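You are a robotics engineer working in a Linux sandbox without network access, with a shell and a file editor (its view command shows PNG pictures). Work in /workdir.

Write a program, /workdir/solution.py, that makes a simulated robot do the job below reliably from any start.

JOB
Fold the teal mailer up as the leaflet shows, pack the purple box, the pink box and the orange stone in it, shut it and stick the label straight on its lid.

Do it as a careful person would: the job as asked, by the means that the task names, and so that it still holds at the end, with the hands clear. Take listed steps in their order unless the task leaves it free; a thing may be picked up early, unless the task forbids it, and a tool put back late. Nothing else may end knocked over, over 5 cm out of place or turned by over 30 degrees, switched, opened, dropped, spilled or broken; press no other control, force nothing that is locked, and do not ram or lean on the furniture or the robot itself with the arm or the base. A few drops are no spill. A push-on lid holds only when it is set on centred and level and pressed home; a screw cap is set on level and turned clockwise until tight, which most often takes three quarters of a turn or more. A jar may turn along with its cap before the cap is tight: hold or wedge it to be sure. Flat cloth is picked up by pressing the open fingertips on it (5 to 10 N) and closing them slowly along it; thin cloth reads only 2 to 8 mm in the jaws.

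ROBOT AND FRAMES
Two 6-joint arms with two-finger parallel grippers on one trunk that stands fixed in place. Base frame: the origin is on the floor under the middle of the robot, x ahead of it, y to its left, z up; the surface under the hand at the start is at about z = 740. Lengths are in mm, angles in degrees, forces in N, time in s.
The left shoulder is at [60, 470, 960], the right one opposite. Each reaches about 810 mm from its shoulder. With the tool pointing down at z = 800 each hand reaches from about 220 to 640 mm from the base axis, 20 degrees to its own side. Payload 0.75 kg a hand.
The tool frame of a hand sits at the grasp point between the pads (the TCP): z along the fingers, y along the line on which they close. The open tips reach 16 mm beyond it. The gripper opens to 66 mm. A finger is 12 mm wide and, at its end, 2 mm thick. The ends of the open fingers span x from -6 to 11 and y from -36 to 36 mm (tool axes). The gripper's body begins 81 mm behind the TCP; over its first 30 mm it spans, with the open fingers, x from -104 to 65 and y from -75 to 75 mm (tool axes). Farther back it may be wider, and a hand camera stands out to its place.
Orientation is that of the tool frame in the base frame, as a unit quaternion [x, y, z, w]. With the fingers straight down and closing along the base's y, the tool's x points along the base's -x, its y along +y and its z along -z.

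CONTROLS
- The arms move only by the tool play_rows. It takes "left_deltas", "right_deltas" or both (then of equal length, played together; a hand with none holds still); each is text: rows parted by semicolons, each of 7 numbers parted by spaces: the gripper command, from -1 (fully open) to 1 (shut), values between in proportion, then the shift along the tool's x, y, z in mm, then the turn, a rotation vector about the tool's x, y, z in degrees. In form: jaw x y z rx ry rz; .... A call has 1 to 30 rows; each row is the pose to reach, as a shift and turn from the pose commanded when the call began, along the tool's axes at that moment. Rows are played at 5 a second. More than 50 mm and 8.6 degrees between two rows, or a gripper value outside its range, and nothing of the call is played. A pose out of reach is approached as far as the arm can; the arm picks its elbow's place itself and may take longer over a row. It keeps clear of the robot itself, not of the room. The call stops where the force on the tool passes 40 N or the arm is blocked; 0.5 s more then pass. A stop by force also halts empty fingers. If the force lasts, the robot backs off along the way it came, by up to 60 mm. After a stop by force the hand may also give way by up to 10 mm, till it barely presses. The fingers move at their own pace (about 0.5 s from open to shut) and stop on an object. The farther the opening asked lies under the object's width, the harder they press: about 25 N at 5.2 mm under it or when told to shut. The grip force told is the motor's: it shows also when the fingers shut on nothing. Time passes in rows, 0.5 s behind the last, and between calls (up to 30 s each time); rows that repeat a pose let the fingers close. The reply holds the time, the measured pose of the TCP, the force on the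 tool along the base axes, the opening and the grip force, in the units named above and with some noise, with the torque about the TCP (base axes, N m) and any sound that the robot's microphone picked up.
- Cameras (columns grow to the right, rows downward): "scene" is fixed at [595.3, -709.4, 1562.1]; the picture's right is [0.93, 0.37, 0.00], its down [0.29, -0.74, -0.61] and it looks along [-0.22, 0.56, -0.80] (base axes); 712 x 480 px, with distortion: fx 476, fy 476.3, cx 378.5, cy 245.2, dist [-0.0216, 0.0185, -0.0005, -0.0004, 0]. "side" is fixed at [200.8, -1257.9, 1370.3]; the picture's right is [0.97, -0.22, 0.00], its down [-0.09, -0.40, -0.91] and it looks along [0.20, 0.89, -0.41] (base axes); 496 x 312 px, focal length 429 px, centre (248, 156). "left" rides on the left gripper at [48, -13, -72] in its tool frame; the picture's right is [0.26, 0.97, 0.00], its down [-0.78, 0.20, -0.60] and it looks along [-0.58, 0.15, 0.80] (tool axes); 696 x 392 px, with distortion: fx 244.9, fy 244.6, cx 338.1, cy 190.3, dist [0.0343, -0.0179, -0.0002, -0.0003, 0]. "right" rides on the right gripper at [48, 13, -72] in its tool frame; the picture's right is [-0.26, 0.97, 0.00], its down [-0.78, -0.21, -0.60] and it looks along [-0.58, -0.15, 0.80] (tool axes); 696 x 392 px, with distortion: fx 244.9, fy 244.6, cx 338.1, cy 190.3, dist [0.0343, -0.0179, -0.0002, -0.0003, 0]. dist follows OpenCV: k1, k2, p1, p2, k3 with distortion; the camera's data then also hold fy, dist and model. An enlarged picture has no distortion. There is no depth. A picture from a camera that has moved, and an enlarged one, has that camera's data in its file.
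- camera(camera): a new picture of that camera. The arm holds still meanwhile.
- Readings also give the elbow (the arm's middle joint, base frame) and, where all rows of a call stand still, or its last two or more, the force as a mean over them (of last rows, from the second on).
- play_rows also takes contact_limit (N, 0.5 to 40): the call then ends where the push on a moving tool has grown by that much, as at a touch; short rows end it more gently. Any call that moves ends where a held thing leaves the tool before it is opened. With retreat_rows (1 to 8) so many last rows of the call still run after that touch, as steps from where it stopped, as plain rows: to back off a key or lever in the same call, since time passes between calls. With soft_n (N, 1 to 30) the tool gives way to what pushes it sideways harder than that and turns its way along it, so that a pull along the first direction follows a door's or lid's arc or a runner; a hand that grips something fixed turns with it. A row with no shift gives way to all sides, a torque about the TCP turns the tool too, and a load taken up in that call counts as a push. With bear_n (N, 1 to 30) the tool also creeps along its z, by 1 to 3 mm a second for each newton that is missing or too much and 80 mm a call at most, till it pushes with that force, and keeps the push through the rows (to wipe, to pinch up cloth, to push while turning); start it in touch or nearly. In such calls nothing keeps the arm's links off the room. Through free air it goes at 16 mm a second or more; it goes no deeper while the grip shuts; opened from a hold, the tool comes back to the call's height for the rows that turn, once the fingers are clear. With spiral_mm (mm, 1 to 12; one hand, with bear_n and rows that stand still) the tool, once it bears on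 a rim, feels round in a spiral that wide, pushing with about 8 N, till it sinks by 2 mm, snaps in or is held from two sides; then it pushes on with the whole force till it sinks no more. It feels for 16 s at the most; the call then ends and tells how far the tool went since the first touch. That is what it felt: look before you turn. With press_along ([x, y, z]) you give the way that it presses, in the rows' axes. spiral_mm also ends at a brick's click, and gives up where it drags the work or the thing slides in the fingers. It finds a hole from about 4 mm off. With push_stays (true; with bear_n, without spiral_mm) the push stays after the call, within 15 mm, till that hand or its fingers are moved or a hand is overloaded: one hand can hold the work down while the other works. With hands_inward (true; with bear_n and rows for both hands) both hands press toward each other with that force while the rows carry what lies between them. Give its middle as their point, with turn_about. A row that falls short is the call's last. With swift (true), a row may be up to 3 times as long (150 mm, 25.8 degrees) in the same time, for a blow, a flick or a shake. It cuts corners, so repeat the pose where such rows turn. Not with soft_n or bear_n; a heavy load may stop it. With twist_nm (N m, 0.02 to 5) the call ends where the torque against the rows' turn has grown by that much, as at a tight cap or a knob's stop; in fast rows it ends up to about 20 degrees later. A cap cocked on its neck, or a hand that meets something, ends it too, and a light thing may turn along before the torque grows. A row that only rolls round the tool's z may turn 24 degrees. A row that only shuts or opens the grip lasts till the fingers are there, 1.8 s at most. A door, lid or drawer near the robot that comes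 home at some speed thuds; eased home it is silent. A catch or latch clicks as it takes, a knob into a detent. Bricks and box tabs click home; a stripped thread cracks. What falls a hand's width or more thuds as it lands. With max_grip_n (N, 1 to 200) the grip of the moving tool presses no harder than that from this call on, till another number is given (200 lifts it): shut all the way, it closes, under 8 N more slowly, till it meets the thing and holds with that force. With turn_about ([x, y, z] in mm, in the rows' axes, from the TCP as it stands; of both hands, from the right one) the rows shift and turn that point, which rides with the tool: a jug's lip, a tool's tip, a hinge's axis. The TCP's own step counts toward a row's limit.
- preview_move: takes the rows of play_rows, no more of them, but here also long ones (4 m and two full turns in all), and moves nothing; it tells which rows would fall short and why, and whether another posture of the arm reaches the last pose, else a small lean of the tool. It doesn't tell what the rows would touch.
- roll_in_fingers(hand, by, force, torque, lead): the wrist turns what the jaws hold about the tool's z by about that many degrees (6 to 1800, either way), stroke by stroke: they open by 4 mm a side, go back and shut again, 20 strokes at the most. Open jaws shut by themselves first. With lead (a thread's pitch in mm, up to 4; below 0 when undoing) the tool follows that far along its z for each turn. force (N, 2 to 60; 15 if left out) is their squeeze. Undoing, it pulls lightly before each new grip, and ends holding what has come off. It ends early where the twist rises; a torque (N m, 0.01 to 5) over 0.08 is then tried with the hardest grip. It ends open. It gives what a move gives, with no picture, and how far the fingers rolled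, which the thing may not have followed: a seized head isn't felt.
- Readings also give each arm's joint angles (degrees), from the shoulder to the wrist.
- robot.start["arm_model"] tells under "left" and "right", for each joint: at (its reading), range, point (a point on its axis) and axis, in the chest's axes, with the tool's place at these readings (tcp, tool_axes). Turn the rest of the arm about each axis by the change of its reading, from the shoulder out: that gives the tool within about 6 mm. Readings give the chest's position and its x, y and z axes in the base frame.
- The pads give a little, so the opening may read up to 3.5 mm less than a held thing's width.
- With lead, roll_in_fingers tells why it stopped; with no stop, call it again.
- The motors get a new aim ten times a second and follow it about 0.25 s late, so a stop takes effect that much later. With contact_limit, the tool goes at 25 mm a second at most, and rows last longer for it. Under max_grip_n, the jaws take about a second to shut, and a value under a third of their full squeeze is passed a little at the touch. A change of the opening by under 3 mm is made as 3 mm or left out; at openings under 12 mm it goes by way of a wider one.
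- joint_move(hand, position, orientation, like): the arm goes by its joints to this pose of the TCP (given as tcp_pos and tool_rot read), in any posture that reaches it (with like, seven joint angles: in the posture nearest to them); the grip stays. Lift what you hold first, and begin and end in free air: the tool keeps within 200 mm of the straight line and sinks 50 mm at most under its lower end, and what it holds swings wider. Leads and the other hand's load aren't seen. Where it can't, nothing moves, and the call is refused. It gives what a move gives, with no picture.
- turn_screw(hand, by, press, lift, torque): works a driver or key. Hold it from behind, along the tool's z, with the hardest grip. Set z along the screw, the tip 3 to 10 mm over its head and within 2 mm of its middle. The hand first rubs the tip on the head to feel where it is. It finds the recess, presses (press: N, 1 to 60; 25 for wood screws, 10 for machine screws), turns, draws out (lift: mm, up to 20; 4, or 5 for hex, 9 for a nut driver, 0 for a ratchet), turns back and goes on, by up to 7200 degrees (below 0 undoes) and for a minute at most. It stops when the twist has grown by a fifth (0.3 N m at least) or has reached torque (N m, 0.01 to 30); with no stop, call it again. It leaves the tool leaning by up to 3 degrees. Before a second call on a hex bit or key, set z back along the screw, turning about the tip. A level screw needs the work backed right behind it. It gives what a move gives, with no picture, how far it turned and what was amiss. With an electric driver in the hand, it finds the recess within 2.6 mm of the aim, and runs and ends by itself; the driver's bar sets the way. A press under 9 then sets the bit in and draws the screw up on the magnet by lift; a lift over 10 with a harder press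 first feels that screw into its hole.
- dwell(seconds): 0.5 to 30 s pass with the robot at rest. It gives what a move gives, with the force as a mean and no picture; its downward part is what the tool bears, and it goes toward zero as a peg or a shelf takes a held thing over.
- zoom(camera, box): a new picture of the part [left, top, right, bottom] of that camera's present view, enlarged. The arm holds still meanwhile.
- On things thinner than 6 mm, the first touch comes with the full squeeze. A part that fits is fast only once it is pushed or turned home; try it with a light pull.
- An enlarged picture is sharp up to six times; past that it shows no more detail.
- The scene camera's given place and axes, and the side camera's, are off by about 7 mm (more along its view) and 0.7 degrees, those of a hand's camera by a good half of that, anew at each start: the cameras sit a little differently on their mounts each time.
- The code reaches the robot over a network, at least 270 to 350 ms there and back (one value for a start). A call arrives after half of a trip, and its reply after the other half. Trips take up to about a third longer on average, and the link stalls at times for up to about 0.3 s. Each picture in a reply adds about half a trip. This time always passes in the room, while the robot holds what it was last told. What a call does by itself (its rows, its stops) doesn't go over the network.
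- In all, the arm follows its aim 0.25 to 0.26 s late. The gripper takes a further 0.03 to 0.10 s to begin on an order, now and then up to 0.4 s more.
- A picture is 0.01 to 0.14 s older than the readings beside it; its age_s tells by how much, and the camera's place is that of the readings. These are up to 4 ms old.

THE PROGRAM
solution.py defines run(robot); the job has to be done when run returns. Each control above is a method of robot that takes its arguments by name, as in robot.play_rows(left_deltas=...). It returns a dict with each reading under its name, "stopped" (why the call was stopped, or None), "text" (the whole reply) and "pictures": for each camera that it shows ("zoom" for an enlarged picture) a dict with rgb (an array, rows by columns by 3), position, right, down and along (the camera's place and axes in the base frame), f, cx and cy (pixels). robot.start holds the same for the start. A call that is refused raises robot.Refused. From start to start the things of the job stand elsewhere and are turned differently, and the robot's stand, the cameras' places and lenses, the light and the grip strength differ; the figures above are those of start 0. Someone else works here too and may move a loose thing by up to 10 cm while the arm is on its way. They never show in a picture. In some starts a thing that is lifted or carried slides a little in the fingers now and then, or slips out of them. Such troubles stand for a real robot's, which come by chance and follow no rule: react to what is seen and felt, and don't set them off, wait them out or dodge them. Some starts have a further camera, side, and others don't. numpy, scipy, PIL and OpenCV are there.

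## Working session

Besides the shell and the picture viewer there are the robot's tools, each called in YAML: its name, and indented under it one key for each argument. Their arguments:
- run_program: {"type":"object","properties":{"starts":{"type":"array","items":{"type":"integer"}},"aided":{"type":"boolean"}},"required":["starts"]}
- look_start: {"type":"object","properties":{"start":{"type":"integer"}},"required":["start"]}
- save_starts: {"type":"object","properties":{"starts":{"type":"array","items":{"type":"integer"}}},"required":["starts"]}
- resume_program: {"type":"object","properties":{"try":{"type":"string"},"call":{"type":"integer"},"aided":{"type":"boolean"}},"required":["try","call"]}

Start 0 reads:
t: 0.0
left_tcp_pos: [344.6, 70.5, 986.7]
left_tool_rot: [0.002, 1.0, 0.005, -0.004]
left_ft_force: [0.0, -0.9, 0.1]
left_wrist_torque: [-0.03, -0.01, -0.02]
left_opening: 66.0
left_gripper_force: 0.1
left_joint angles: [54.5, 28.0, 0.0, 63.9, 0.1, 88.9, 54.3]
left_elbow: [172.0, 311.8, 1197.2]
right_tcp_pos: [370.1, -191.3, 1029.9]
right_tool_rot: [-0.002, 1.0, -0.004, -0.007]
right_ft_force: [-0.3, -0.4, 0.5]
right_wrist_torque: [0.01, 0.02, -0.02]
right_opening: 66.0
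right_gripper_force: 0.0
right_joint angles: [41.9, 12.0, 0.0, 80.2, 0.2, 88.7, 41.6]
right_elbow: [150.0, -390.0, 1241.1]
chest position: [-0.0, -0.0, 960.1]
chest axes: [[1.0, 0.0, 0.0], [0.0, 1.0, 0.0], [0.0, 0.0, 1.0]]
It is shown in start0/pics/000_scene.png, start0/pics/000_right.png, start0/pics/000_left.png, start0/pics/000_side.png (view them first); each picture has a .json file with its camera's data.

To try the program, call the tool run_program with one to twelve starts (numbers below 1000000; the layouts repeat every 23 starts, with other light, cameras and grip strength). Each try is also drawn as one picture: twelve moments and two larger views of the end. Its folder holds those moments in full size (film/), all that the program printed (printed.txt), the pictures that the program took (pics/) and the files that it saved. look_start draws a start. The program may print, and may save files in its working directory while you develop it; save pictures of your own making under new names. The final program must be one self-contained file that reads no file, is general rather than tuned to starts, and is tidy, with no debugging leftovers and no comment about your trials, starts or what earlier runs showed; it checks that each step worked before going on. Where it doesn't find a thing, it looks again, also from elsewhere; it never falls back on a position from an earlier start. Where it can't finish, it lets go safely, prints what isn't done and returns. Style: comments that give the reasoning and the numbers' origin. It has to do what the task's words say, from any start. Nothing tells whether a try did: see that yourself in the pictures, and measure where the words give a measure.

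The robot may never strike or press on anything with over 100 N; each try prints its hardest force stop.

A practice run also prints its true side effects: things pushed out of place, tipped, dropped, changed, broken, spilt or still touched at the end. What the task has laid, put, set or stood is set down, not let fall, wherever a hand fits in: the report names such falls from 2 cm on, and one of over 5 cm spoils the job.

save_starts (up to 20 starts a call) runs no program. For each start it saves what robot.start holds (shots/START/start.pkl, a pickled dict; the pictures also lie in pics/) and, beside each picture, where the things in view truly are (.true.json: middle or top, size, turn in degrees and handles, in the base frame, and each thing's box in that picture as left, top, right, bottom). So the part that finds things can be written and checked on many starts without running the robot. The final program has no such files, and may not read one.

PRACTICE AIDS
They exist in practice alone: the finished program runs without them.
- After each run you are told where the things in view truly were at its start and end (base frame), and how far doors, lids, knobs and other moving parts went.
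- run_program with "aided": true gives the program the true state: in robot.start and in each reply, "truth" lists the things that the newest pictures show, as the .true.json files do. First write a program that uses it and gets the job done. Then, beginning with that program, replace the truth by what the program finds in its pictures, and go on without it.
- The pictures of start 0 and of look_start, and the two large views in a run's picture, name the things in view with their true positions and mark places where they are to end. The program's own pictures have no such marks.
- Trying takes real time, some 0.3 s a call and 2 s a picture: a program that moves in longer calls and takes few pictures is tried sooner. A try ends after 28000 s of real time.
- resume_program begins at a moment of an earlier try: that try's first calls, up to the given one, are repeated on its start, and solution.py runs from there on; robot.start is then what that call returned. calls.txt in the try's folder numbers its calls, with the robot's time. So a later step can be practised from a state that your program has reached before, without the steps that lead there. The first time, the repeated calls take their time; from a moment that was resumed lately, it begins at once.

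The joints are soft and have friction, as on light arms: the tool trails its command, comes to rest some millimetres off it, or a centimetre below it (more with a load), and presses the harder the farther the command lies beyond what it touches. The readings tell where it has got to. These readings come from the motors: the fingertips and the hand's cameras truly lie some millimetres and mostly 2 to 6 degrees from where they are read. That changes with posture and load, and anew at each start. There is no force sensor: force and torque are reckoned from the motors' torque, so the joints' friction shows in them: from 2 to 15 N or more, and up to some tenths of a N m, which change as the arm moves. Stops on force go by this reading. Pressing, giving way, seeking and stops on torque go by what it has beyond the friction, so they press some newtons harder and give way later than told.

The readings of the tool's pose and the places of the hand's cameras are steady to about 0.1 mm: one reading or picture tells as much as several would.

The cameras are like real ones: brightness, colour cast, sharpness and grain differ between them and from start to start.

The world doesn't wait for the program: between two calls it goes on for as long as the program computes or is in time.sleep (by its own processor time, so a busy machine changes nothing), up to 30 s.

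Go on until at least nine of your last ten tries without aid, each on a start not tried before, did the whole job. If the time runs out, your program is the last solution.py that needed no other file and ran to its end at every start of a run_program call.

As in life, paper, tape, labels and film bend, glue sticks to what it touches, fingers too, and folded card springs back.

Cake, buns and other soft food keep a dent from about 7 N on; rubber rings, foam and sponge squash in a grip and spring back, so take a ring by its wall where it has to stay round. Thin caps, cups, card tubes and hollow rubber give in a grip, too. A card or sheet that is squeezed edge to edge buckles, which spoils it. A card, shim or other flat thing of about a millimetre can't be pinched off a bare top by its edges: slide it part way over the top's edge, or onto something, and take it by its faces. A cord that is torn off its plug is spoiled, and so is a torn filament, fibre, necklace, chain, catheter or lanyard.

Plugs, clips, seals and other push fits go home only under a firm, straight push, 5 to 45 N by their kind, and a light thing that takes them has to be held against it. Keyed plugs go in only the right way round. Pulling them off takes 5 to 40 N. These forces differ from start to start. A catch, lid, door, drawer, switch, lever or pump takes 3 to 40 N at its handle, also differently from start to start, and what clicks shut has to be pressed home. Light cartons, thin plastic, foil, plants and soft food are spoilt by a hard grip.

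```bash
cd /workdir; ls -laR . | head -50; cat start0/pics/*.json; nproc; free -g; python3 -c "import cv2, scipy, numpy; print(cv2.__version__, scipy.__version__, numpy.__version__)"
```

```text
.:
total 16
drwxr-xr-x  4 agent agent 4096 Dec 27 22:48 .
drwxr-xr-x 22 root  root  4096 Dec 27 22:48 ..
drwxr-xr-x  2 agent agent 4096 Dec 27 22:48 pics
drwxr-xr-x  3 agent agent 4096 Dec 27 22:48 start0

./pics:
total 8
drwxr-xr-x 2 agent agent 4096 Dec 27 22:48 .
drwxr-xr-x 4 agent agent 4096 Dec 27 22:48 ..

./start0:
total 12
drwxr-xr-x 3 agent agent 4096 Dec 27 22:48 .
drwxr-xr-x 4 agent agent 4096 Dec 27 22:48 ..
drwxr-xr-x 2 agent agent 4096 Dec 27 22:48 pics

./start0/pics:
total 1412
drwxr-xr-x 2 agent agent   4096 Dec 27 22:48 .
drwxr-xr-x 3 agent agent   4096 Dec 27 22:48 ..
-rw-r--r-- 1 agent agent    275 Jan  1  1970 000_left.json
-rw-r--r-- 1 agent agent 336354 Jan  1  1970 000_left.png
-rw-r--r-- 1 agent agent    279 Jan  1  1970 000_right.json
-rw-r--r-- 1 agent agent 376279 Jan  1  1970 000_right.png
-rw-r--r-- 1 agent agent    276 Jan  1  1970 000_scene.json
-rw-r--r-- 1 agent agent 469580 Jan  1  1970 000_scene.png
-rw-r--r-- 1 agent agent    195 Jan  1  1970 000_side.json
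-rw-r--r-- 1 agent agent 230672 Jan  1  1970 000_side.png
{"position": [295.7, 56.9, 1058.8], "right": [-0.2528, 0.9674, 0.0129], "down": [0.7816, 0.1963, 0.5922], "along": [0.5703, 0.1598, -0.8058], "f": 244.9, "cx": 338.1, "cy": 190.3, "fy": 244.6, "dist": [0.0343, -0.0179, -0.0002, -0.0003, 0], "model": "radial", "age_s": 0.036}{"position": [323.7, -177.7, 1103.1], "right": [0.2511, 0.9679, -0.0111], "down": [0.7849, -0.1968, 0.5875], "along": [0.5664, -0.1563, -0.8091], "f": 244.9, "cx": 338.1, "cy": 190.3, "fy": 244.6, "dist": [0.0343, -0.0179, -0.0002, -0.0003, 0], "model": "radial", "age_s": 0.021}{"position": [595.3, -709.4, 1562.1], "right": [0.9294, 0.3691, 0.0], "down": [0.2937, -0.7396, -0.6056], "along": [-0.2235, 0.5628, -0.7958], "f": 476.0, "cx": 378.5, "cy": 245.2, "fy": 476.3, "dist": [-0.0216, 0.0185, -0.0005, -0.0004, 0], "model": "radial", "age_s": 0.022}{"position": [200.8, -1257.9, 1370.3], "right": [0.975, -0.2222, 0.0], "down": [-0.0907, -0.3982, -0.9128], "along": [0.2028, 0.89, -0.4084], "f": 428.6, "cx": 248.0, "cy": 156.0, "age_s": 0.034}2
               total        used        free      shared  buff/cache   available
Mem:               3           0           3           0           0           3
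Swap:              0           0           0
4.12.0 1.16.1 2.3.5
```

View /workdir/start0/pics/000_scene.png

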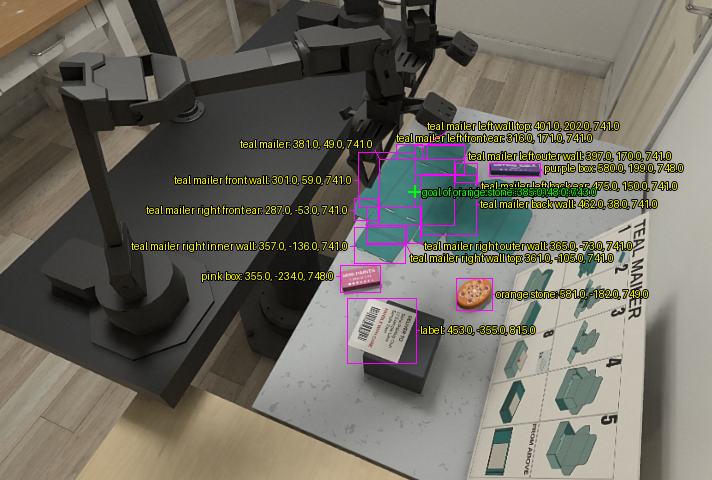

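View /workdir/start0/pics/000_right.png

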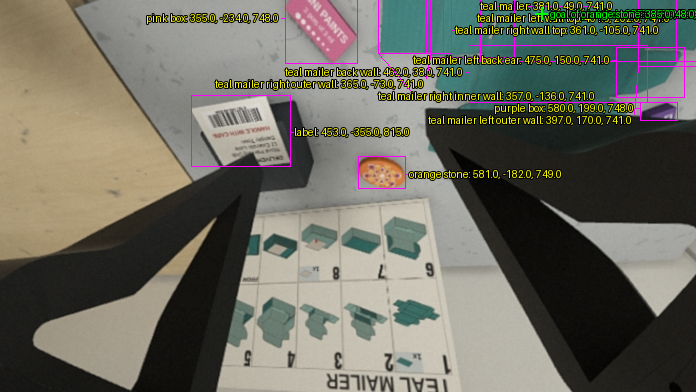

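View /workdir/start0/pics/000_left.png

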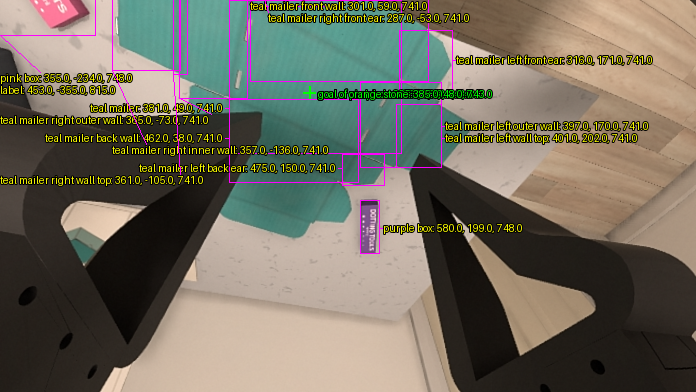

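View /workdir/start0/pics/000_side.png

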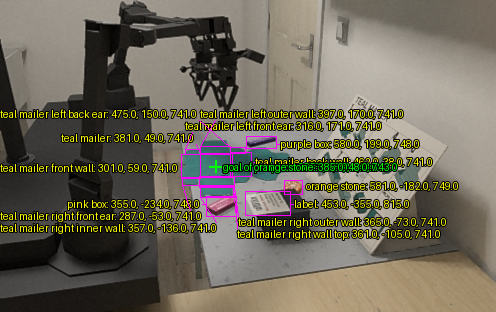

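save_starts:
  starts: [0,1,2,3,4,5,6,7,8,9,10,11,12,13,14,15,16,17,18,19]

```text
shots/0: start.pkl, pics/000_scene.true.json, pics/000_right.true.json, pics/000_left.true.json, pics/000_side.true.json
shots/1: start.pkl, pics/000_scene.true.json, pics/000_right.true.json, pics/000_left.true.json, pics/000_side.true.json
shots/2: start.pkl, pics/000_scene.true.json, pics/000_right.true.json, pics/000_left.true.json, pics/000_side.true.json
shots/3: start.pkl, pics/000_scene.true.json, pics/000_right.true.json, pics/000_left.true.json, pics/000_side.true.json
shots/4: start.pkl, pics/000_scene.true.json, pics/000_right.true.json, pics/000_left.true.json, pics/000_side.true.json
shots/5: start.pkl, pics/000_scene.true.json, pics/000_right.true.json, pics/000_left.true.json, pics/000_side.true.json
shots/6: start.pkl, pics/000_scene.true.json, pics/000_right.true.json, pics/000_left.true.json, pics/000_side.true.json
shots/7: start.pkl, pics/000_scene.true.json, pics/000_right.true.json, pics/000_left.true.json, pics/000_side.true.json
shots/8: start.pkl, pics/000_scene.true.json, pics/000_right.true.json, pics/000_left.true.json, pics/000_side.true.json
shots/9: start.pkl, pics/000_scene.true.json, pics/000_right.true.json, pics/000_left.true.json, pics/000_side.true.json
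shots/10: start.pkl, pics/000_scene.true.json, pics/000_right.true.json, pics/000_left.true.json, pics/000_side.true.json
shots/11: start.pkl, pics/000_scene.true.json, pics/000_right.true.json, pics/000_left.true.json, pics/000_side.true.json
shots/12: start.pkl, pics/000_scene.true.json, pics/000_right.true.json, pics/000_left.true.json, pics/000_side.true.json
shots/13: start.pkl, pics/000_scene.true.json, pics/000_right.true.json, pics/000_left.true.json, pics/000_side.true.json
shots/14: start.pkl, pics/000_scene.true.json, pics/000_right.true.json, pics/000_left.true.json, pics/000_side.true.json
shots/15: start.pkl, pics/000_scene.true.json, pics/000_right.true.json, pics/000_left.true.json, pics/000_side.true.json
shots/16: start.pkl, pics/000_scene.true.json, pics/000_right.true.json, pics/000_left.true.json, pics/000_side.true.json
shots/17: start.pkl, pics/000_scene.true.json, pics/000_right.true.json, pics/000_left.true.json, pics/000_side.true.json
shots/18: start.pkl, pics/000_scene.true.json, pics/000_right.true.json, pics/000_left.true.json, pics/000_side.true.json
shots/19: start.pkl, pics/000_scene.true.json, pics/000_right.true.json, pics/000_left.true.json, pics/000_side.true.json
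```

```bash
cd /workdir; ls shots shots/0 shots/0/pics; cat shots/0/pics/000_scene.true.json
```

```text
shots:
0
1
10
11
12
13
14
15
16
17
18
19
2
3
4
5
6
7
8
9

shots/0:
pics
start.pkl

shots/0/pics:
000_left.json
000_left.png
000_left.true.json
000_right.json
000_right.png
000_right.true.json
000_scene.json
000_scene.png
000_scene.true.json
000_side.json
000_side.png
000_side.true.json
{"time_s": 0.0, "things": [{"name": "teal mailer", "centre": [381.0, 49.0, 741.0], "size": [186.0, 105.0, 3.0], "yaw": -98.0, "tilt": 0, "foot_top_z": [740.0, 743.0], "box": [379, 159, 454, 225]}, {"name": "purple box", "centre": [580.0, 199.0, 748.0], "size": [118.0, 28.0, 16.0], "yaw": 20.0, "tilt": 0, "foot_top_z": [740.0, 756.0], "box": [489, 163, 540, 176]}, {"name": "teal mailer inside", "top": [385.0, 48.0, 743.0], "size": [142.0, 78.0], "yaw": -98.0}, {"name": "pink box", "centre": [355.0, -234.0, 748.0], "size": [78.0, 40.0, 16.0], "yaw": 34.0, "tilt": 0, "foot_top_z": [740.0, 756.0], "box": [340, 265, 380, 292]}, {"name": "orange stone", "centre": [581.0, -182.0, 749.0], "size": [53.0, 83.0, 18.0], "yaw": 150.0, "tilt": 0, "foot_top_z": [740.0, 758.0], "box": [456, 278, 492, 310]}, {"name": "label", "centre": [453.0, -355.0, 815.0], "size": [100.0, 92.0, 0.0], "yaw": -90.0, "tilt": 0, "foot_top_z": [814.0, 816.0], "box": [347, 298, 416, 363]}, {"name": "teal mailer front wall", "centre": [301.0, 59.0, 741.0], "moves": "turns", "axis": [0.13, 0.99, 0.0], "pivot": [329.0, 56.0, 741.0], "now": -0.0, "shut_open": [90.0, 0.0], "box": [358, 152, 415, 207]}, {"name": "teal mailer left front ear", "centre": [316.0, 171.0, 741.0], "handles": [[323.0, 188.0, 741.0]], "moves": "turns", "axis": [0.99, -0.13, 0.0], "pivot": [311.0, 149.0, 741.0], "now": -0.0, "shut_open": [90.0, 0.0], "box":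 [396, 144, 422, 159]}, {"name": "teal mailer left outer wall", "centre": [397.0, 170.0, 741.0], "moves": "turns", "axis": [0.99, -0.13, 0.0], "pivot": [393.0, 141.0, 741.0], "now": -0.0, "shut_open": [90.0, 0.0], "box": [415, 145, 464, 174]}, {"name": "teal mailer back wall", "centre": [462.0, 38.0, 741.0], "moves": "turns", "axis": [-0.13, -0.99, 0.0], "pivot": [433.0, 42.0, 741.0], "now": -0.0, "shut_open": [90.0, 0.0], "box": [421, 175, 476, 235]}, {"name": "teal mailer right front ear", "centre": [287.0, -53.0, 741.0], "handles": [[288.0, -71.0, 741.0]], "moves": "turns", "axis": [-0.99, 0.13, 0.0], "pivot": [288.0, -30.0, 741.0], "now": -0.0, "shut_open": [90.0, 0.0], "box": [354, 198, 378, 220]}, {"name": "teal mailer right outer wall", "centre": [365.0, -73.0, 741.0], "moves": "turns", "axis": [-0.99, 0.13, 0.0], "pivot": [369.0, -44.0, 741.0], "now": -0.0, "shut_open": [90.0, 0.0], "box": [366, 207, 420, 243]}, {"name": "teal mailer left wall top", "centre": [401.0, 202.0, 741.0], "moves": "turns", "axis": [0.99, -0.13, 0.0], "pivot": [401.0, 199.0, 741.0], "now": 0.0, "shut_open": [90.0, 0.0], "box": [427, 144, 464, 159]}, {"name": "teal mailer left back ear", "centre": [475.0, 150.0, 741.0], "handles": [[474.0, 168.0, 741.0]], "moves": "turns", "axis": [0.99, -0.13, 0.0], "pivot": [474.0, 127.0, 741.0], "now": 0.0, "shut_open": [90.0, 0.0], "box": [455, 163, 477, 182]}, {"name": "teal mailer right inner wall", "centre": [357.0, -136.0, 741.0], "handles": [[354.0, -157.0, 741.0]], "moves": "turns", "axis": [-0.99, 0.13, 0.0], "pivot": [360.0, -108.0, 741.0], "now": 0.0, "shut_open": [90.0, 0.0], "box": [354, 227, 405, 263]}, {"name": "teal mailer right wall top", "centre": [361.0, -105.0, 741.0], "moves": "turns", "axis": [-0.99, 0.13, 0.0], "pivot": [361.0, -101.0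, 741.0], "now": 0.0, "shut_open": [90.0, 0.0], "box": [366, 225, 406, 244]}]}
```

save_starts:
  starts: [20,21,22,23,24,25,26,27]

```text
shots/20: start.pkl, pics/000_scene.true.json, pics/000_right.true.json, pics/000_left.true.json, pics/000_side.true.json
shots/21: start.pkl, pics/000_scene.true.json, pics/000_right.true.json, pics/000_left.true.json, pics/000_side.true.json
shots/22: start.pkl, pics/000_scene.true.json, pics/000_right.true.json, pics/000_left.true.json, pics/000_side.true.json
shots/23: start.pkl, pics/000_scene.true.json, pics/000_right.true.json, pics/000_left.true.json, pics/000_side.true.json
shots/24: start.pkl, pics/000_scene.true.json, pics/000_right.true.json, pics/000_left.true.json, pics/000_side.true.json
shots/25: start.pkl, pics/000_scene.true.json, pics/000_right.true.json, pics/000_left.true.json, pics/000_side.true.json
shots/26: start.pkl, pics/000_scene.true.json, pics/000_right.true.json, pics/000_left.true.json, pics/000_side.true.json
shots/27: start.pkl, pics/000_scene.true.json, pics/000_right.true.json, pics/000_left.true.json, pics/000_side.true.json
```

```bash
cd /workdir; cat > t1.py <<'E'
import json,glob,pickle,numpy as np,cv2
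for s in range(28):
    T={}
    for f in glob.glob(f'shots/{s}/pics/*.true.json'):
        for t in json.load(open(f))['things']: T[t['name']]=t
    print(s,'|'.join(f"{n.replace('teal mailer','M')} {[int(v) for v in t.get('centre',t.get('top'))]} {[int(v) for v in t['size']]} {t['yaw']:.0f}" for n,t in T.items() if 'size' in t and 'inside' not in n))
d=pickle.load(open('shots/0/start.pkl','rb'))
print(d.keys()); print(d['arm_model']); print(d['text'][:1500] if 'text' in d else '')
ims=[cv2.imread(f'shots/{s}/pics/000_scene.png') for s in range(12)]
ims=[cv2.resize(i,(534,360)) for i in ims]
cv2.imwrite('m.png',np.vstack([np.hstack(ims[i*3:i*3+3]) for i in range(4)]))
E
python3 t1.py
```

```text
0 M [381, 49, 741] [186, 105, 3] -98|purple box [580, 199, 748] [118, 28, 16] 20|pink box [355, -234, 748] [78, 40, 16] 34|orange stone [581, -182, 749] [53, 83, 18] 150|label [453, -355, 815] [100, 92, 0] -90
1 M [351, 30, 741] [186, 105, 3] -58|purple box [395, 362, 748] [118, 28, 16] -48|pink box [281, -380, 748] [78, 40, 16] -35|orange stone [314, -218, 749] [53, 83, 18] 92|label [472, -249, 815] [100, 92, 0] -108|label feeder [507, -260, 777] [120, 118, 75] -108
2 M [399, 59, 741] [186, 105, 3] -20|purple box [297, 378, 748] [118, 28, 16] 162|pink box [260, -95, 748] [78, 40, 16] 17|orange stone [294, -320, 749] [53, 83, 18] 62|label [442, -296, 815] [100, 92, 0] -88
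3 M [376, 25, 741] [186, 105, 3] -98|purple box [508, 326, 748] [118, 28, 16] 2|pink box [448, -295, 748] [78, 40, 16] 95|orange stone [545, -173, 749] [53, 83, 18] -21|label [529, -357, 815] [100, 92, 0] -110
4 M [301, -17, 741] [186, 105, 3] -107|purple box [244, 231, 748] [118, 28, 16] 1|pink box [230, -417, 748] [78, 40, 16] 86|orange stone [429, -262, 749] [53, 83, 18] 146|label [331, -420, 815] [100, 92, 0] -68|label feeder [365, -407, 777] [120, 118, 75] -68|mailer leaflet [601, -383, 873] [420, 193, 265] -89
5 M [394, -1, 741] [186, 105, 3] 12|purple box [337, 313, 748] [118, 28, 16] 18|pink box [319, -443, 748] [78, 40, 16] 2|orange stone [356, -308, 749] [53, 83, 18] -178|label [438, -372, 815] [100, 92, 0] -74|label feeder [473, -362, 777] [120, 118, 75] -74
6 M [424, 191, 741] [186, 105, 3] -52|purple box [380, 442, 748] [118, 28, 16] -11|pink box [350, -108, 748] [78, 40, 16] -104|orange stone [436, -104, 749] [53, 83, 18] -16|label [427, -298, 815] [100, 92, 0] -99|label feeder [463, -304, 777] [120, 118, 75] -99
7 M [303, 18, 741] [186, 105, 3] -108|purple box [400, 328, 748] [118, 28, 16] -10|pink box [293, -352, 748] [78, 40, 16] -120|orange stone [288, -235, 749] [53, 83, 18] 48|label [408, -267, 815] [100, 92, 0] -109|label feeder [443, -280, 777] [120, 118, 75] -109
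8 M [323, 133, 741] [186, 105, 3] -91|purple box [458, 416, 748] [118, 28, 16] 160|pink box [297, -286, 748] [78, 40, 16] -3|orange stone [535, -92, 749] [53, 83, 18] 90|label [421, -211, 815] [100, 92, 0] -90|label feeder [458, -211, 777] [120, 118, 75] -90
9 M [437, 146, 741] [186, 105, 3] 69|purple box [372, 387, 748] [118, 28, 16] 77|pink box [305, -273, 748] [78, 40, 16] -58|orange stone [419, -168, 749] [53, 83, 18] -131|label [422, -352, 815] [100, 92, 0] -85|label feeder [458, -349, 777] [120, 118, 75] -85
10 M [344, -70, 741] [186, 105, 3] -93|purple box [391, 240, 748] [118, 28, 16] 153|pink box [262, -416, 748] [78, 40, 16] 25|orange stone [324, -319, 749] [53, 83, 18] -69|label [447, -293, 815] [100, 92, 0] -100|label feeder [483, -300, 777] [120, 118, 75] -100
11 M [446, 136, 741] [186, 105, 3] 117|purple box [401, 390, 748] [118, 28, 16] 118|pink box [369, -229, 748] [78, 40, 16] 36|orange stone [436, -375, 749] [53, 83, 18] -9|label [542, -172, 815] [100, 92, 0] -80
12 M [325, -34, 741] [186, 105, 3] -79|purple box [369, 262, 748] [118, 28, 16] 164|pink box [334, -389, 748] [78, 40, 16] -89|orange stone [340, -503, 749] [53, 83, 18] -156|label [474, -346, 815] [100, 92, 0] -102
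13 M [348, 19, 741] [186, 105, 3] -62|purple box [394, 367, 748] [118, 28, 16] 179|pink box [472, -389, 748] [78, 40, 16] 47|orange stone [338, -230, 749] [53, 83, 18] -71|label [494, -239, 815] [100, 92, 0] -88|label feeder [531, -237, 777] [120, 118, 75] -88
14 M [290, 113, 741] [186, 105, 3] -97|purple box [358, 374, 748] [118, 28, 16] 8|pink box [250, -313, 748] [78, 40, 16] 132|orange stone [405, -95, 749] [53, 83, 18] 164|label [346, -230, 815] [100, 92, 0] -98|label feeder [383, -235, 777] [120, 118, 75] -98
15 M [362, 59, 741] [186, 105, 3] -66|purple box [357, 342, 748] [118, 28, 16] 98|pink box [302, -375, 748] [78, 40, 16] -5|orange stone [325, -241, 749] [53, 83, 18] -36|label [490, -303, 815] [100, 92, 0] -64|label feeder [524, -287, 777] [120, 118, 75] -64
16 M [411, 126, 741] [186, 105, 3] -68|purple box [503, 397, 748] [118, 28, 16] -157|pink box [421, -117, 748] [78, 40, 16] -25|orange stone [579, -117, 749] [53, 83, 18] 106|label [515, -282, 815] [100, 92, 0] -84
17 M [343, 92, 741] [186, 105, 3] -67|purple box [541, 377, 748] [118, 28, 16] -80|pink box [330, -287, 748] [78, 40, 16] 38|orange stone [330, -158, 749] [53, 83, 18] 5|label [493, -103, 815] [100, 92, 0] -88
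18 M [358, -63, 741] [186, 105, 3] -100|purple box [313, 223, 748] [118, 28, 16] 40|pink box [338, -461, 748] [78, 40, 16] -130|orange stone [319, -571, 749] [53, 83, 18] -67|label [430, -477, 815] [100, 92, 0] -97
19 M [365, 91, 741] [186, 105, 3] -89|purple box [353, 401, 748] [118, 28, 16] 27|pink box [457, -286, 748] [78, 40, 16] 51|orange stone [309, -181, 749] [53, 83, 18] 44|label [477, -117, 815] [100, 92, 0] -101
20 M [345, 138, 741] [186, 105, 3] 52|purple box [347, 383, 748] [118, 28, 16] 129|pink box [371, -79, 748] [78, 40, 16] -77|orange stone [351, -309, 749] [53, 83, 18] -117|label [443, -279, 815] [100, 92, 0] -85
21 M [319, -85, 741] [186, 105, 3] -80|purple box [374, 215, 748] [118, 28, 16] 131|pink box [237, -374, 748] [78, 40, 16] 144|orange stone [352, -450, 749] [53, 83, 18] -17|label [455, -327, 815] [100, 92, 0] -90
22 M [352, -22, 741] [186, 105, 3] -92|purple box [481, 242, 748] [118, 28, 16] -166|pink box [259, -388, 748] [78, 40, 16] -93|orange stone [404, -512, 749] [53, 83, 18] -100|label [342, -363, 815] [100, 92, 0] -90|label feeder [379, -364, 777] [120, 118, 75] -90
23 M [381, 49, 741] [186, 105, 3] -97|purple box [580, 199, 748] [118, 28, 16] 20|pink box [355, -234, 748] [78, 40, 16] 34|orange stone [581, -182, 749] [53, 83, 18] 150|label [453, -355, 815] [100, 92, 0] -90
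24 M [351, 30, 741] [186, 105, 3] -58|purple box [395, 362, 748] [118, 28, 16] -48|pink box [281, -380, 748] [78, 40, 16] -35|orange stone [314, -218, 749] [53, 83, 18] 92|label [472, -249, 815] [100, 92, 0] -108
25 M [399, 59, 741] [186, 105, 3] -20|purple box [297, 378, 748] [118, 28, 16] 162|pink box [260, -95, 748] [78, 40, 16] 17|orange stone [294, -320, 749] [53, 83, 18] 62|label [442, -296, 815] [100, 92, 0] -88
26 M [376, 25, 741] [186, 105, 3] -98|purple box [508, 326, 748] [118, 28, 16] 2|pink box [448, -295, 748] [78, 40, 16] 95|orange stone [545, -173, 749] [53, 83, 18] -21|label [529, -357, 815] [100, 92, 0] -110
27 M [301, -17, 741] [186, 105, 3] -107|purple box [244, 231, 748] [118, 28, 16] 1|pink box [230, -417, 748] [78, 40, 16] 86|orange stone [429, -262, 749] [53, 83, 18] 146|label [331, -420, 815] [100, 92, 0] -68|label feeder [365, -407, 777] [120, 118, 75] -68|mailer leaflet [601, -383, 873] [420, 193, 265] -89
dict_keys(['stopped', 'text', 't', 'left_tcp_pos', 'left_tool_rot', 'left_ft_force', 'left_wrist_torque', 'left_opening', 'left_gripper_force', 'left_joint angles', 'left_elbow', 'right_tcp_pos', 'right_tool_rot', 'right_ft_force', 'right_wrist_torque', 'right_opening', 'right_gripper_force', 'right_joint angles', 'right_elbow', 'chest position', 'chest axes', 'pictures', 'arm_model'])
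{'left': {'at': [54.53, 28.05, 0.0, 63.91, 0.06, 88.88, 54.25], 'range': [[-175.0, 175.0], [-104.0, 70.0], [0.0, 0.0], [2.0, 178.0], [-175.0, 175.0], [-105.0, 126.0], [-175.0, 175.0]], 'point': [[60.0, 470.0, -48.0], [60.0, 470.0, 0.0], [60.0, 470.0, 0.0], [172.4, 312.3, 236.8], [288.4, 149.6, 230.0], [346.4, 68.2, 226.5], [345.4, 69.3, 121.8]], 'axis': [[0.0, 0.0, -1.0], [0.8144, 0.5803, 0.0], [0.0, 0.0, 0.0], [0.8144, 0.5803, 0.0], [-0.58, 0.8139, 0.0341], [0.8144, 0.5804, -0.001], [0.0092, -0.0113, 0.9999]], 'slides': [False, False, False, False, False, False, False], 'tcp': [344.6, 70.4, 26.8], 'tool_axes': [[-1.0, 0.0039, 0.0085], [0.004, 0.9999, 0.0112], [-0.0085, 0.0113, -0.9999]]}, 'right': {'at': [41.87, 11.96, 0.0, 80.23, 0.2, 88.74, 41.57], 'range': [[-175.0, 175.0], [-104.0, 70.0], [0.0, 0.0], [2.0, 178.0], [-175.0, 175.0], [-105.0, 126.0], [-175.0, 175.0]], 'point': [[60.0, -470.0, -48.1], [60.0, -470.0, 0.0], [60.0, -470.0, 0.0], [149.7, -389.6, 281.1], [298.5, -256.2, 273.5], [372.9, -189.6, 269.7], [371.4, -190.4, 165.0]], 'axis': [[0.0, 0.0, 1.0], [-0.6674, 0.7447, 0.0], [0.0, 0.0, 0.0], [-0.6674, 0.7447, 0.0], [0.7442, 0.6669, -0.0381], [-0.6673, 0.7448, 0.0035], [-0.0143, -0.0081, -0.9999]], 'slides': [False, False, False, False, False, False, False], 'tcp': [370.1, -191.2, 70.0], 'tool_axes': [[-0.9999, -0.0043, 0.0135], [-0.0044, 1.0, -0.008], [-0.0135, -0.0081, -0.9999]]}}
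t: 0.0
left_tcp_pos: [344.6, 70.5, 986.7]
left_tool_rot: [0.002, 1.0, 0.005, -0.004]
left_ft_force: [0.0, -0.9, 0.1]
left_wrist_torque: [-0.03, -0.01, -0.02]
left_opening: 66.0
left_gripper_force: 0.1
left_joint angles: [54.5, 28.0, 0.0, 63.9, 0.1, 88.9, 54.3]
left_elbow: [172.0, 311.8, 1197.2]
right_tcp_pos: [370.1, -191.3, 1029.9]
right_tool_rot: [-0.002, 1.0, -0.004, -0.007]
right_ft_force: [-0.3, -0.4, 0.5]
right_wrist_torque: [0.01, 0.02, -0.02]
right_opening: 66.0
right_gripper_force: 0.0
right_joint angles: [41.9, 12.0, 0.0, 80.2, 0.2, 88.7, 41.6]
right_elbow: [150.0, -390.0, 1241.1]
chest position: [-0.0, -0.0, 960.1]
chest axes: [[1.0, 0.0, 0.0], [0.0, 1.0, 0.0], [0.0, 0.0, 1.0]]
```

View /workdir/m.png

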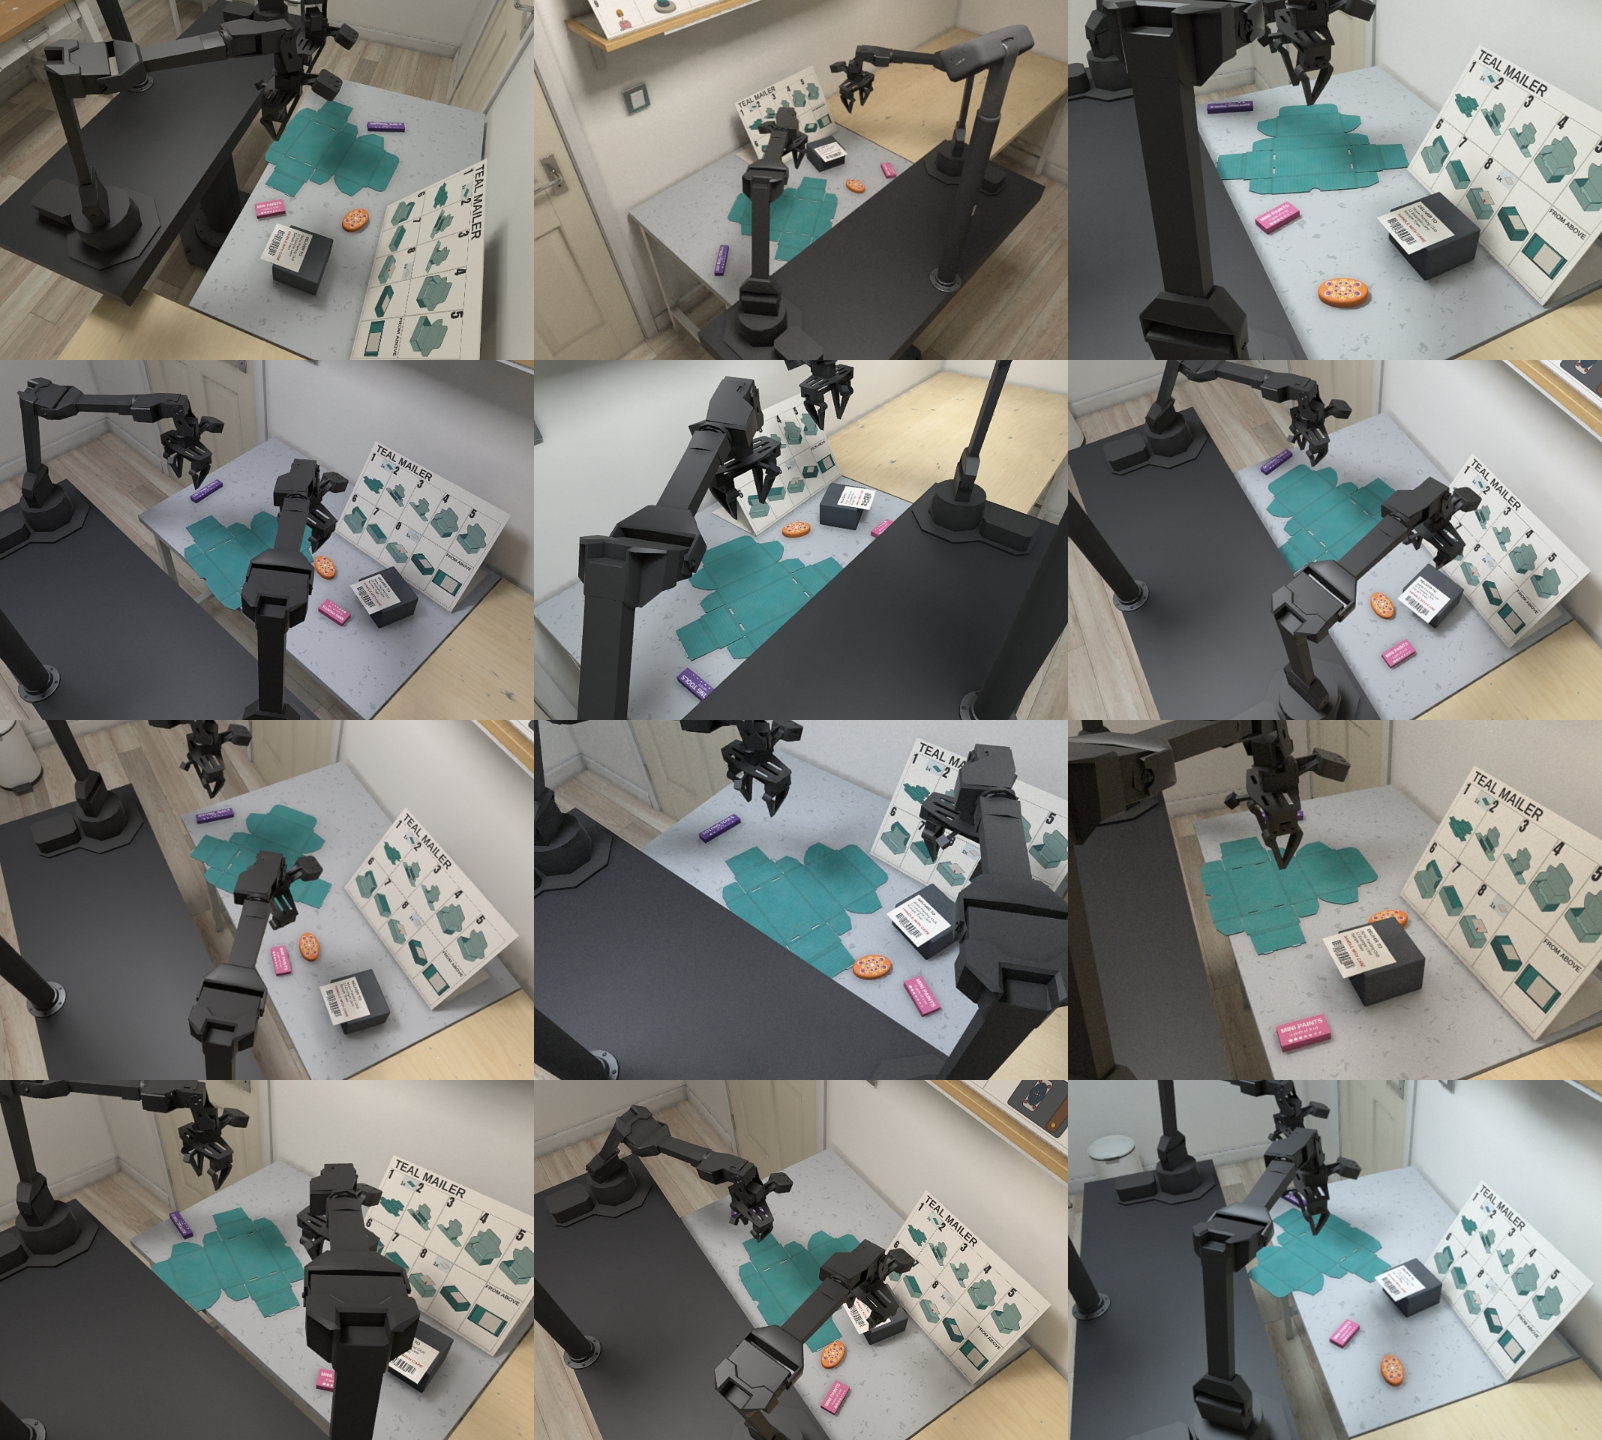

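```bash
cd /workdir; cat > solution.py <<'E'
import os, sys, json
def run(robot):
    print(os.getcwd(), os.listdir('.'), sys.version, __file__ if '__file__' in globals() else None)
    print(os.path.exists('/workdir/t1.py'))
    for t in robot.start.get('truth', []): print(t)
    r=robot.zoom(camera='scene', box=[500,60,620,200])
    print(r['text']); print({k:v for k,v in r['pictures']['zoom'].items() if k!='rgb'}, r['pictures']['zoom']['rgb'].shape)
    r=robot.zoom(camera='scene', box=[590,110,712,260])
    r=robot.zoom(camera='scene', box=[470,170,600,310])
    r=robot.zoom(camera='scene', box=[570,230,712,390])
    r=robot.zoom(camera='scene', box=[185,110,470,280])
E
```

```text
(no output)
```

run_program:
  starts: [2]
  aided: true

```text
start 2: the program ran to its end; ended at 3 s after 5 calls; force stops 0; side effects: none; picture: runs/003_start2/film.png
truly, at the start (base frame, mm): teal mailer middle [399.0, 59.0, 741.0], turned -20.0 degrees; purple box middle [297.0, 378.0, 748.0], turned 162.0 degrees; teal mailer inside top [400.0, 63.0, 743.0], turned -20.0 degrees; pink box middle [260.0, -95.0, 748.0], turned 17.0 degrees; orange stone middle [294.0, -320.0, 749.0], turned 62.0 degrees; label middle [442.0, -296.0, 815.0], turned -88.0 degrees; teal mailer left outer wall middle [284.0, 102.0, 741.0], turned to -0.0 degrees (shut 90.0, open 0.0); teal mailer left back ear middle [320.0, 174.0, 741.0], turned to 0.0 degrees (shut 90.0, open 0.0); teal mailer left wall top middle [253.0, 113.0, 741.0], turned to 0.0 degrees (shut 90.0, open 0.0); teal mailer back wall middle [427.0, 136.0, 741.0], turned to -0.0 degrees (shut 90.0, open 0.0); teal mailer left front ear middle [265.0, 23.0, 741.0], turned to -0.0 degrees (shut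 90.0, open 0.0); teal mailer left inner wall middle [224.0, 124.0, 741.0], turned to 0.0 degrees (shut 90.0, open 0.0); teal mailer front wall middle [371.0, -17.0, 741.0], turned to -0.0 degrees (shut 90.0, open 0.0); teal mailer left lid wing middle [358.0, 247.0, 741.0], turned to 0.0 degrees (shut 90.0, open 0.0); teal mailer lid middle [454.0, 211.0, 741.0], turned to -0.0 degrees (shut 90.0, open 0.0); teal mailer right front ear middle [477.0, -55.0, 741.0], turned to -0.0 degrees (shut 90.0, open 0.0)
truly, at the end (base frame, mm): teal mailer middle [399.0, 59.0, 741.0], turned -20.0 degrees; purple box middle [297.0, 378.0, 748.0], turned 162.0 degrees; teal mailer inside top [400.0, 63.0, 743.0], turned -20.0 degrees; pink box middle [260.0, -95.0, 748.0], turned 17.0 degrees; orange stone middle [294.0, -320.0, 749.0], turned 62.0 degrees; label middle [442.0, -296.0, 815.0], turned -88.0 degrees; teal mailer left outer wall middle [284.0, 102.0, 741.0], turned to -0.0 degrees (shut 90.0, open 0.0); teal mailer left back ear middle [320.0, 174.0, 741.0], turned to 0.0 degrees (shut 90.0, open 0.0); teal mailer left wall top middle [253.0, 113.0, 741.0], turned to 0.0 degrees (shut 90.0, open 0.0); teal mailer back wall middle [427.0, 136.0, 741.0], turned to -0.0 degrees (shut 90.0, open 0.0); teal mailer left front ear middle [265.0, 23.0, 741.0], turned to -0.0 degrees (shut 90.0, open 0.0); teal mailer left inner wall middle [224.0, 124.0, 741.0], turned to 0.0 degrees (shut 90.0, open 0.0); teal mailer front wall middle [371.0, -17.0, 741.0], turned to -0.0 degrees (shut 90.0, open 0.0); teal mailer left lid wing middle [358.0, 247.0, 741.0], turned to 0.0 degrees (shut 90.0, open 0.0); teal mailer lid middle [454.0, 211.0, 741.0], turned to -0.0 degrees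 (shut 90.0, open 0.0); teal mailer right front ear middle [477.0, -55.0, 741.0], turned to -0.0 degrees (shut 90.0, open 0.0)
truly, parts that move: teal mailer left outer wall turns from 90 (shut) to 0 (open) degrees: -0 at the start, -0 to -0 on the way, -0 at the end; teal mailer left back ear turns from 90 (shut) to 0 (open) degrees: 0 at the start, 0 to 0 on the way, 0 at the end; teal mailer left wall top turns from 90 (shut) to 0 (open) degrees: 0 at the start, 0 to 0 on the way, 0 at the end; teal mailer back wall turns from 90 (shut) to 0 (open) degrees: -0 at the start, -0 to -0 on the way, -0 at the end; teal mailer left front ear turns from 90 (shut) to 0 (open) degrees: -0 at the start, -0 to -0 on the way, -0 at the end; teal mailer left inner wall turns from 90 (shut) to 0 (open) degrees: 0 at the start, 0 to 0 on the way, 0 at the end; teal mailer front wall turns from 90 (shut) to 0 (open) degrees: -0 at the start, -0 to -0 on the way, -0 at the end; teal mailer left lid wing turns from 90 (shut) to 0 (open) degrees: 0 at the start, 0 to 0 on the way, 0 at the end
0, 'foot_top_z': [740.0, 758.0]}
{'name': 'label', 'centre': [442.0, -296.0, 815.0], 'size': [100.0, 92.0, 0.0], 'yaw': -88.0, 'tilt': 0, 'foot_top_z': [814.0, 816.0]}
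{'name': 'teal mailer left outer wall', 'centre': [284.0, 102.0, 741.0], 'moves': 'turns', 'axis': [0.34, 0.94, 0.0], 'pivot': [311.0, 92.0, 741.0], 'now': -0.0, 'shut_open': [90.0, 0.0]}
{'name': 'teal mailer left back ear', 'centre': [320.0, 174.0, 741.0], 'handles': [[303.0, 176.0, 741.0]], 'moves': 'turns', 'axis': [0.34, 0.94, 0.0], 'pivot': [343.0, 168.0, 741.0], 'now': 0.0, 'shut_open': [90.0, 0.0]}
{'name': 'teal mailer left wall top', 'centre': [253.0, 113.0, 741.0], 'moves': 'turns', 'axis': [0.34, 0.94, 0.0], 'pivot': [257.0, 112.0, 741.0], 'now': 0.0, 'shut_open': [90.0, 0.0]}
{'name': 'teal mailer back wall', 'centre': [427.0, 136.0, 741.0], 'moves': 'turns', 'axis': [0.94, -0.34, 0.0], 'pivot': [417.0, 109.0, 741.0], 'now': -0.0, 'shut_open': [90.0, 0.0]}
{'name': 'teal mailer left front ear', 'centre': [265.0, 23.0, 741.0], 'handles': [[250.0, 33.0, 741.0]], 'moves': 'turns', 'axis': [0.34, 0.94, 0.0], 'pivot': [286.0, 13.0, 741.0], 'now': -0.0, 'shut_open': [90.0, 0.0]}
{'name': 'teal mailer left inner wall', 'centre': [224.0, 124.0, 741.0], 'handles': [[204.0, 131.0, 741.0]], 'moves': 'turns', 'axis': [0.34, 0.94, 0.0], 'pivot': [250.0, 114.0, 741.0], 'now': 0.0, 'shut_open': [90.0, 0.0]}
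{'name': 'teal mailer front wall', 'centre': [371.0, -17.0, 741.0], 'moves': 'turns', 'axis': [-0.94, 0.34, 0.0], 'pivot': [381.0, 10.0, 741.0], 'now': -0.0, 'shut_open': [90.0, 0.0]}
{'name': 'teal mailer left lid wing', 'centre': [358.0, 247.0, 741.0], 'handles': [[343.0, 264.0, 741.0]], 'moves': 'turns', 'axis': [0.34, 0.94, 0.0], 'pivot': [377.0, 238.0, 741.0], 'now': 0.0, 'shut_open': [90.0, 0.0]}
{'name': 'teal mailer lid', 'centre': [454.0, 211.0, 741.0], 'moves': 'turns', 'axis': [0.94, -0.34, 0.0], 'pivot': [437.0, 163.0, 741.0], 'now': -0.0, 'shut_open': [90.0, 0.0]}
{'name': 'teal mailer right front ear', 'centre': [477.0, -55.0, 741.0], 'handles': [[495.0, -57.0, 741.0]], 'moves': 'turns', 'axis': [-0.34, -0.94, 0.0], 'pivot': [455.0, -49.0, 741.0], 'now': -0.0, 'shut_open': [90.0, 0.0]}
3.42 times; it has an f, cx and cy of its own
{'position': array([  68.5, -806.5, 1381.3]), 'right': array([ 0.9016, -0.4327,  0.    ]), 'down': array([-0.2654, -0.5529, -0.7898]), 'along': array([ 0.3417,  0.7121, -0.6133]), 'f': 2270.8, 'cx': -267.4, 'cy': 635.7, 'age_s': 0.042} (481, 712, 3)
```

```bash
cd /workdir; ls runs/003_start2 runs/003_start2/*/; head -c 500 runs/003_start2/printed.txt; cat runs/003_start2/calls.txt; python3 -c "
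import cv2,glob,numpy as np
f=sorted(glob.glob('runs/003_start2/pics/*zoom*.png'))
ims=[cv2.imread(x) for x in f]
print([i.shape for i in ims])
ims=[cv2.resize(i,(800,540)) for i in ims[:4]]
cv2.imwrite('m.png',np.vstack([np.hstack(ims[:2]),np.hstack(ims[2:4])]))
"
```

```text
runs/003_start2:
calls.txt
film
film.png
pics
printed.txt
solution.py

runs/003_start2/film/:
00_0s.png
01_0s.png
02_0s.png
03_0s.png
04_0s.png
05_0s.png
06_3s.png
07_3s.png
08_3s.png
09_3s.png
10_3s.png
11_3s.png

runs/003_start2/pics/:
000_left.json
000_left.png
000_right.json
000_right.png
000_scene.json
000_scene.png
000_side.json
000_side.png
001_zoom.json
001_zoom.png
002_zoom.json
002_zoom.png
003_zoom.json
003_zoom.png
004_zoom.json
004_zoom.png
005_zoom.json
005_zoom.png
/workdir/runs/003_start2 ['.link', 'solution.py', 'printed.txt', 'pics'] 3.13.15 (main, Aug  5 2026, 12:25:43) [GCC 15.3.0] solution.py
True
{'name': 'teal mailer', 'centre': [399.0, 59.0, 741.0], 'size': [186.0, 105.0, 3.0], 'yaw': -20.0, 'tilt': 0, 'foot_top_z': [740.0, 743.0]}
{'name': 'purple box', 'centre': [297.0, 378.0, 748.0], 'size': [118.0, 28.0, 16.0], 'yaw': 162.0, 'tilt': 0, 'foot_top_z': [740.0, 756.0]}
{'name': 'teal mailer inside', 'top': [400.0, 63.0, 743.0], 'size': [142.0, 78.1 0.3 s zoom
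2 0.8 s zoom
3 1.4 s zoom
4 1.9 s zoom
5 2.5 s zoom
[(481, 712, 3), (481, 712, 3), (481, 712, 3), (481, 712, 3), (481, 712, 3)]
```

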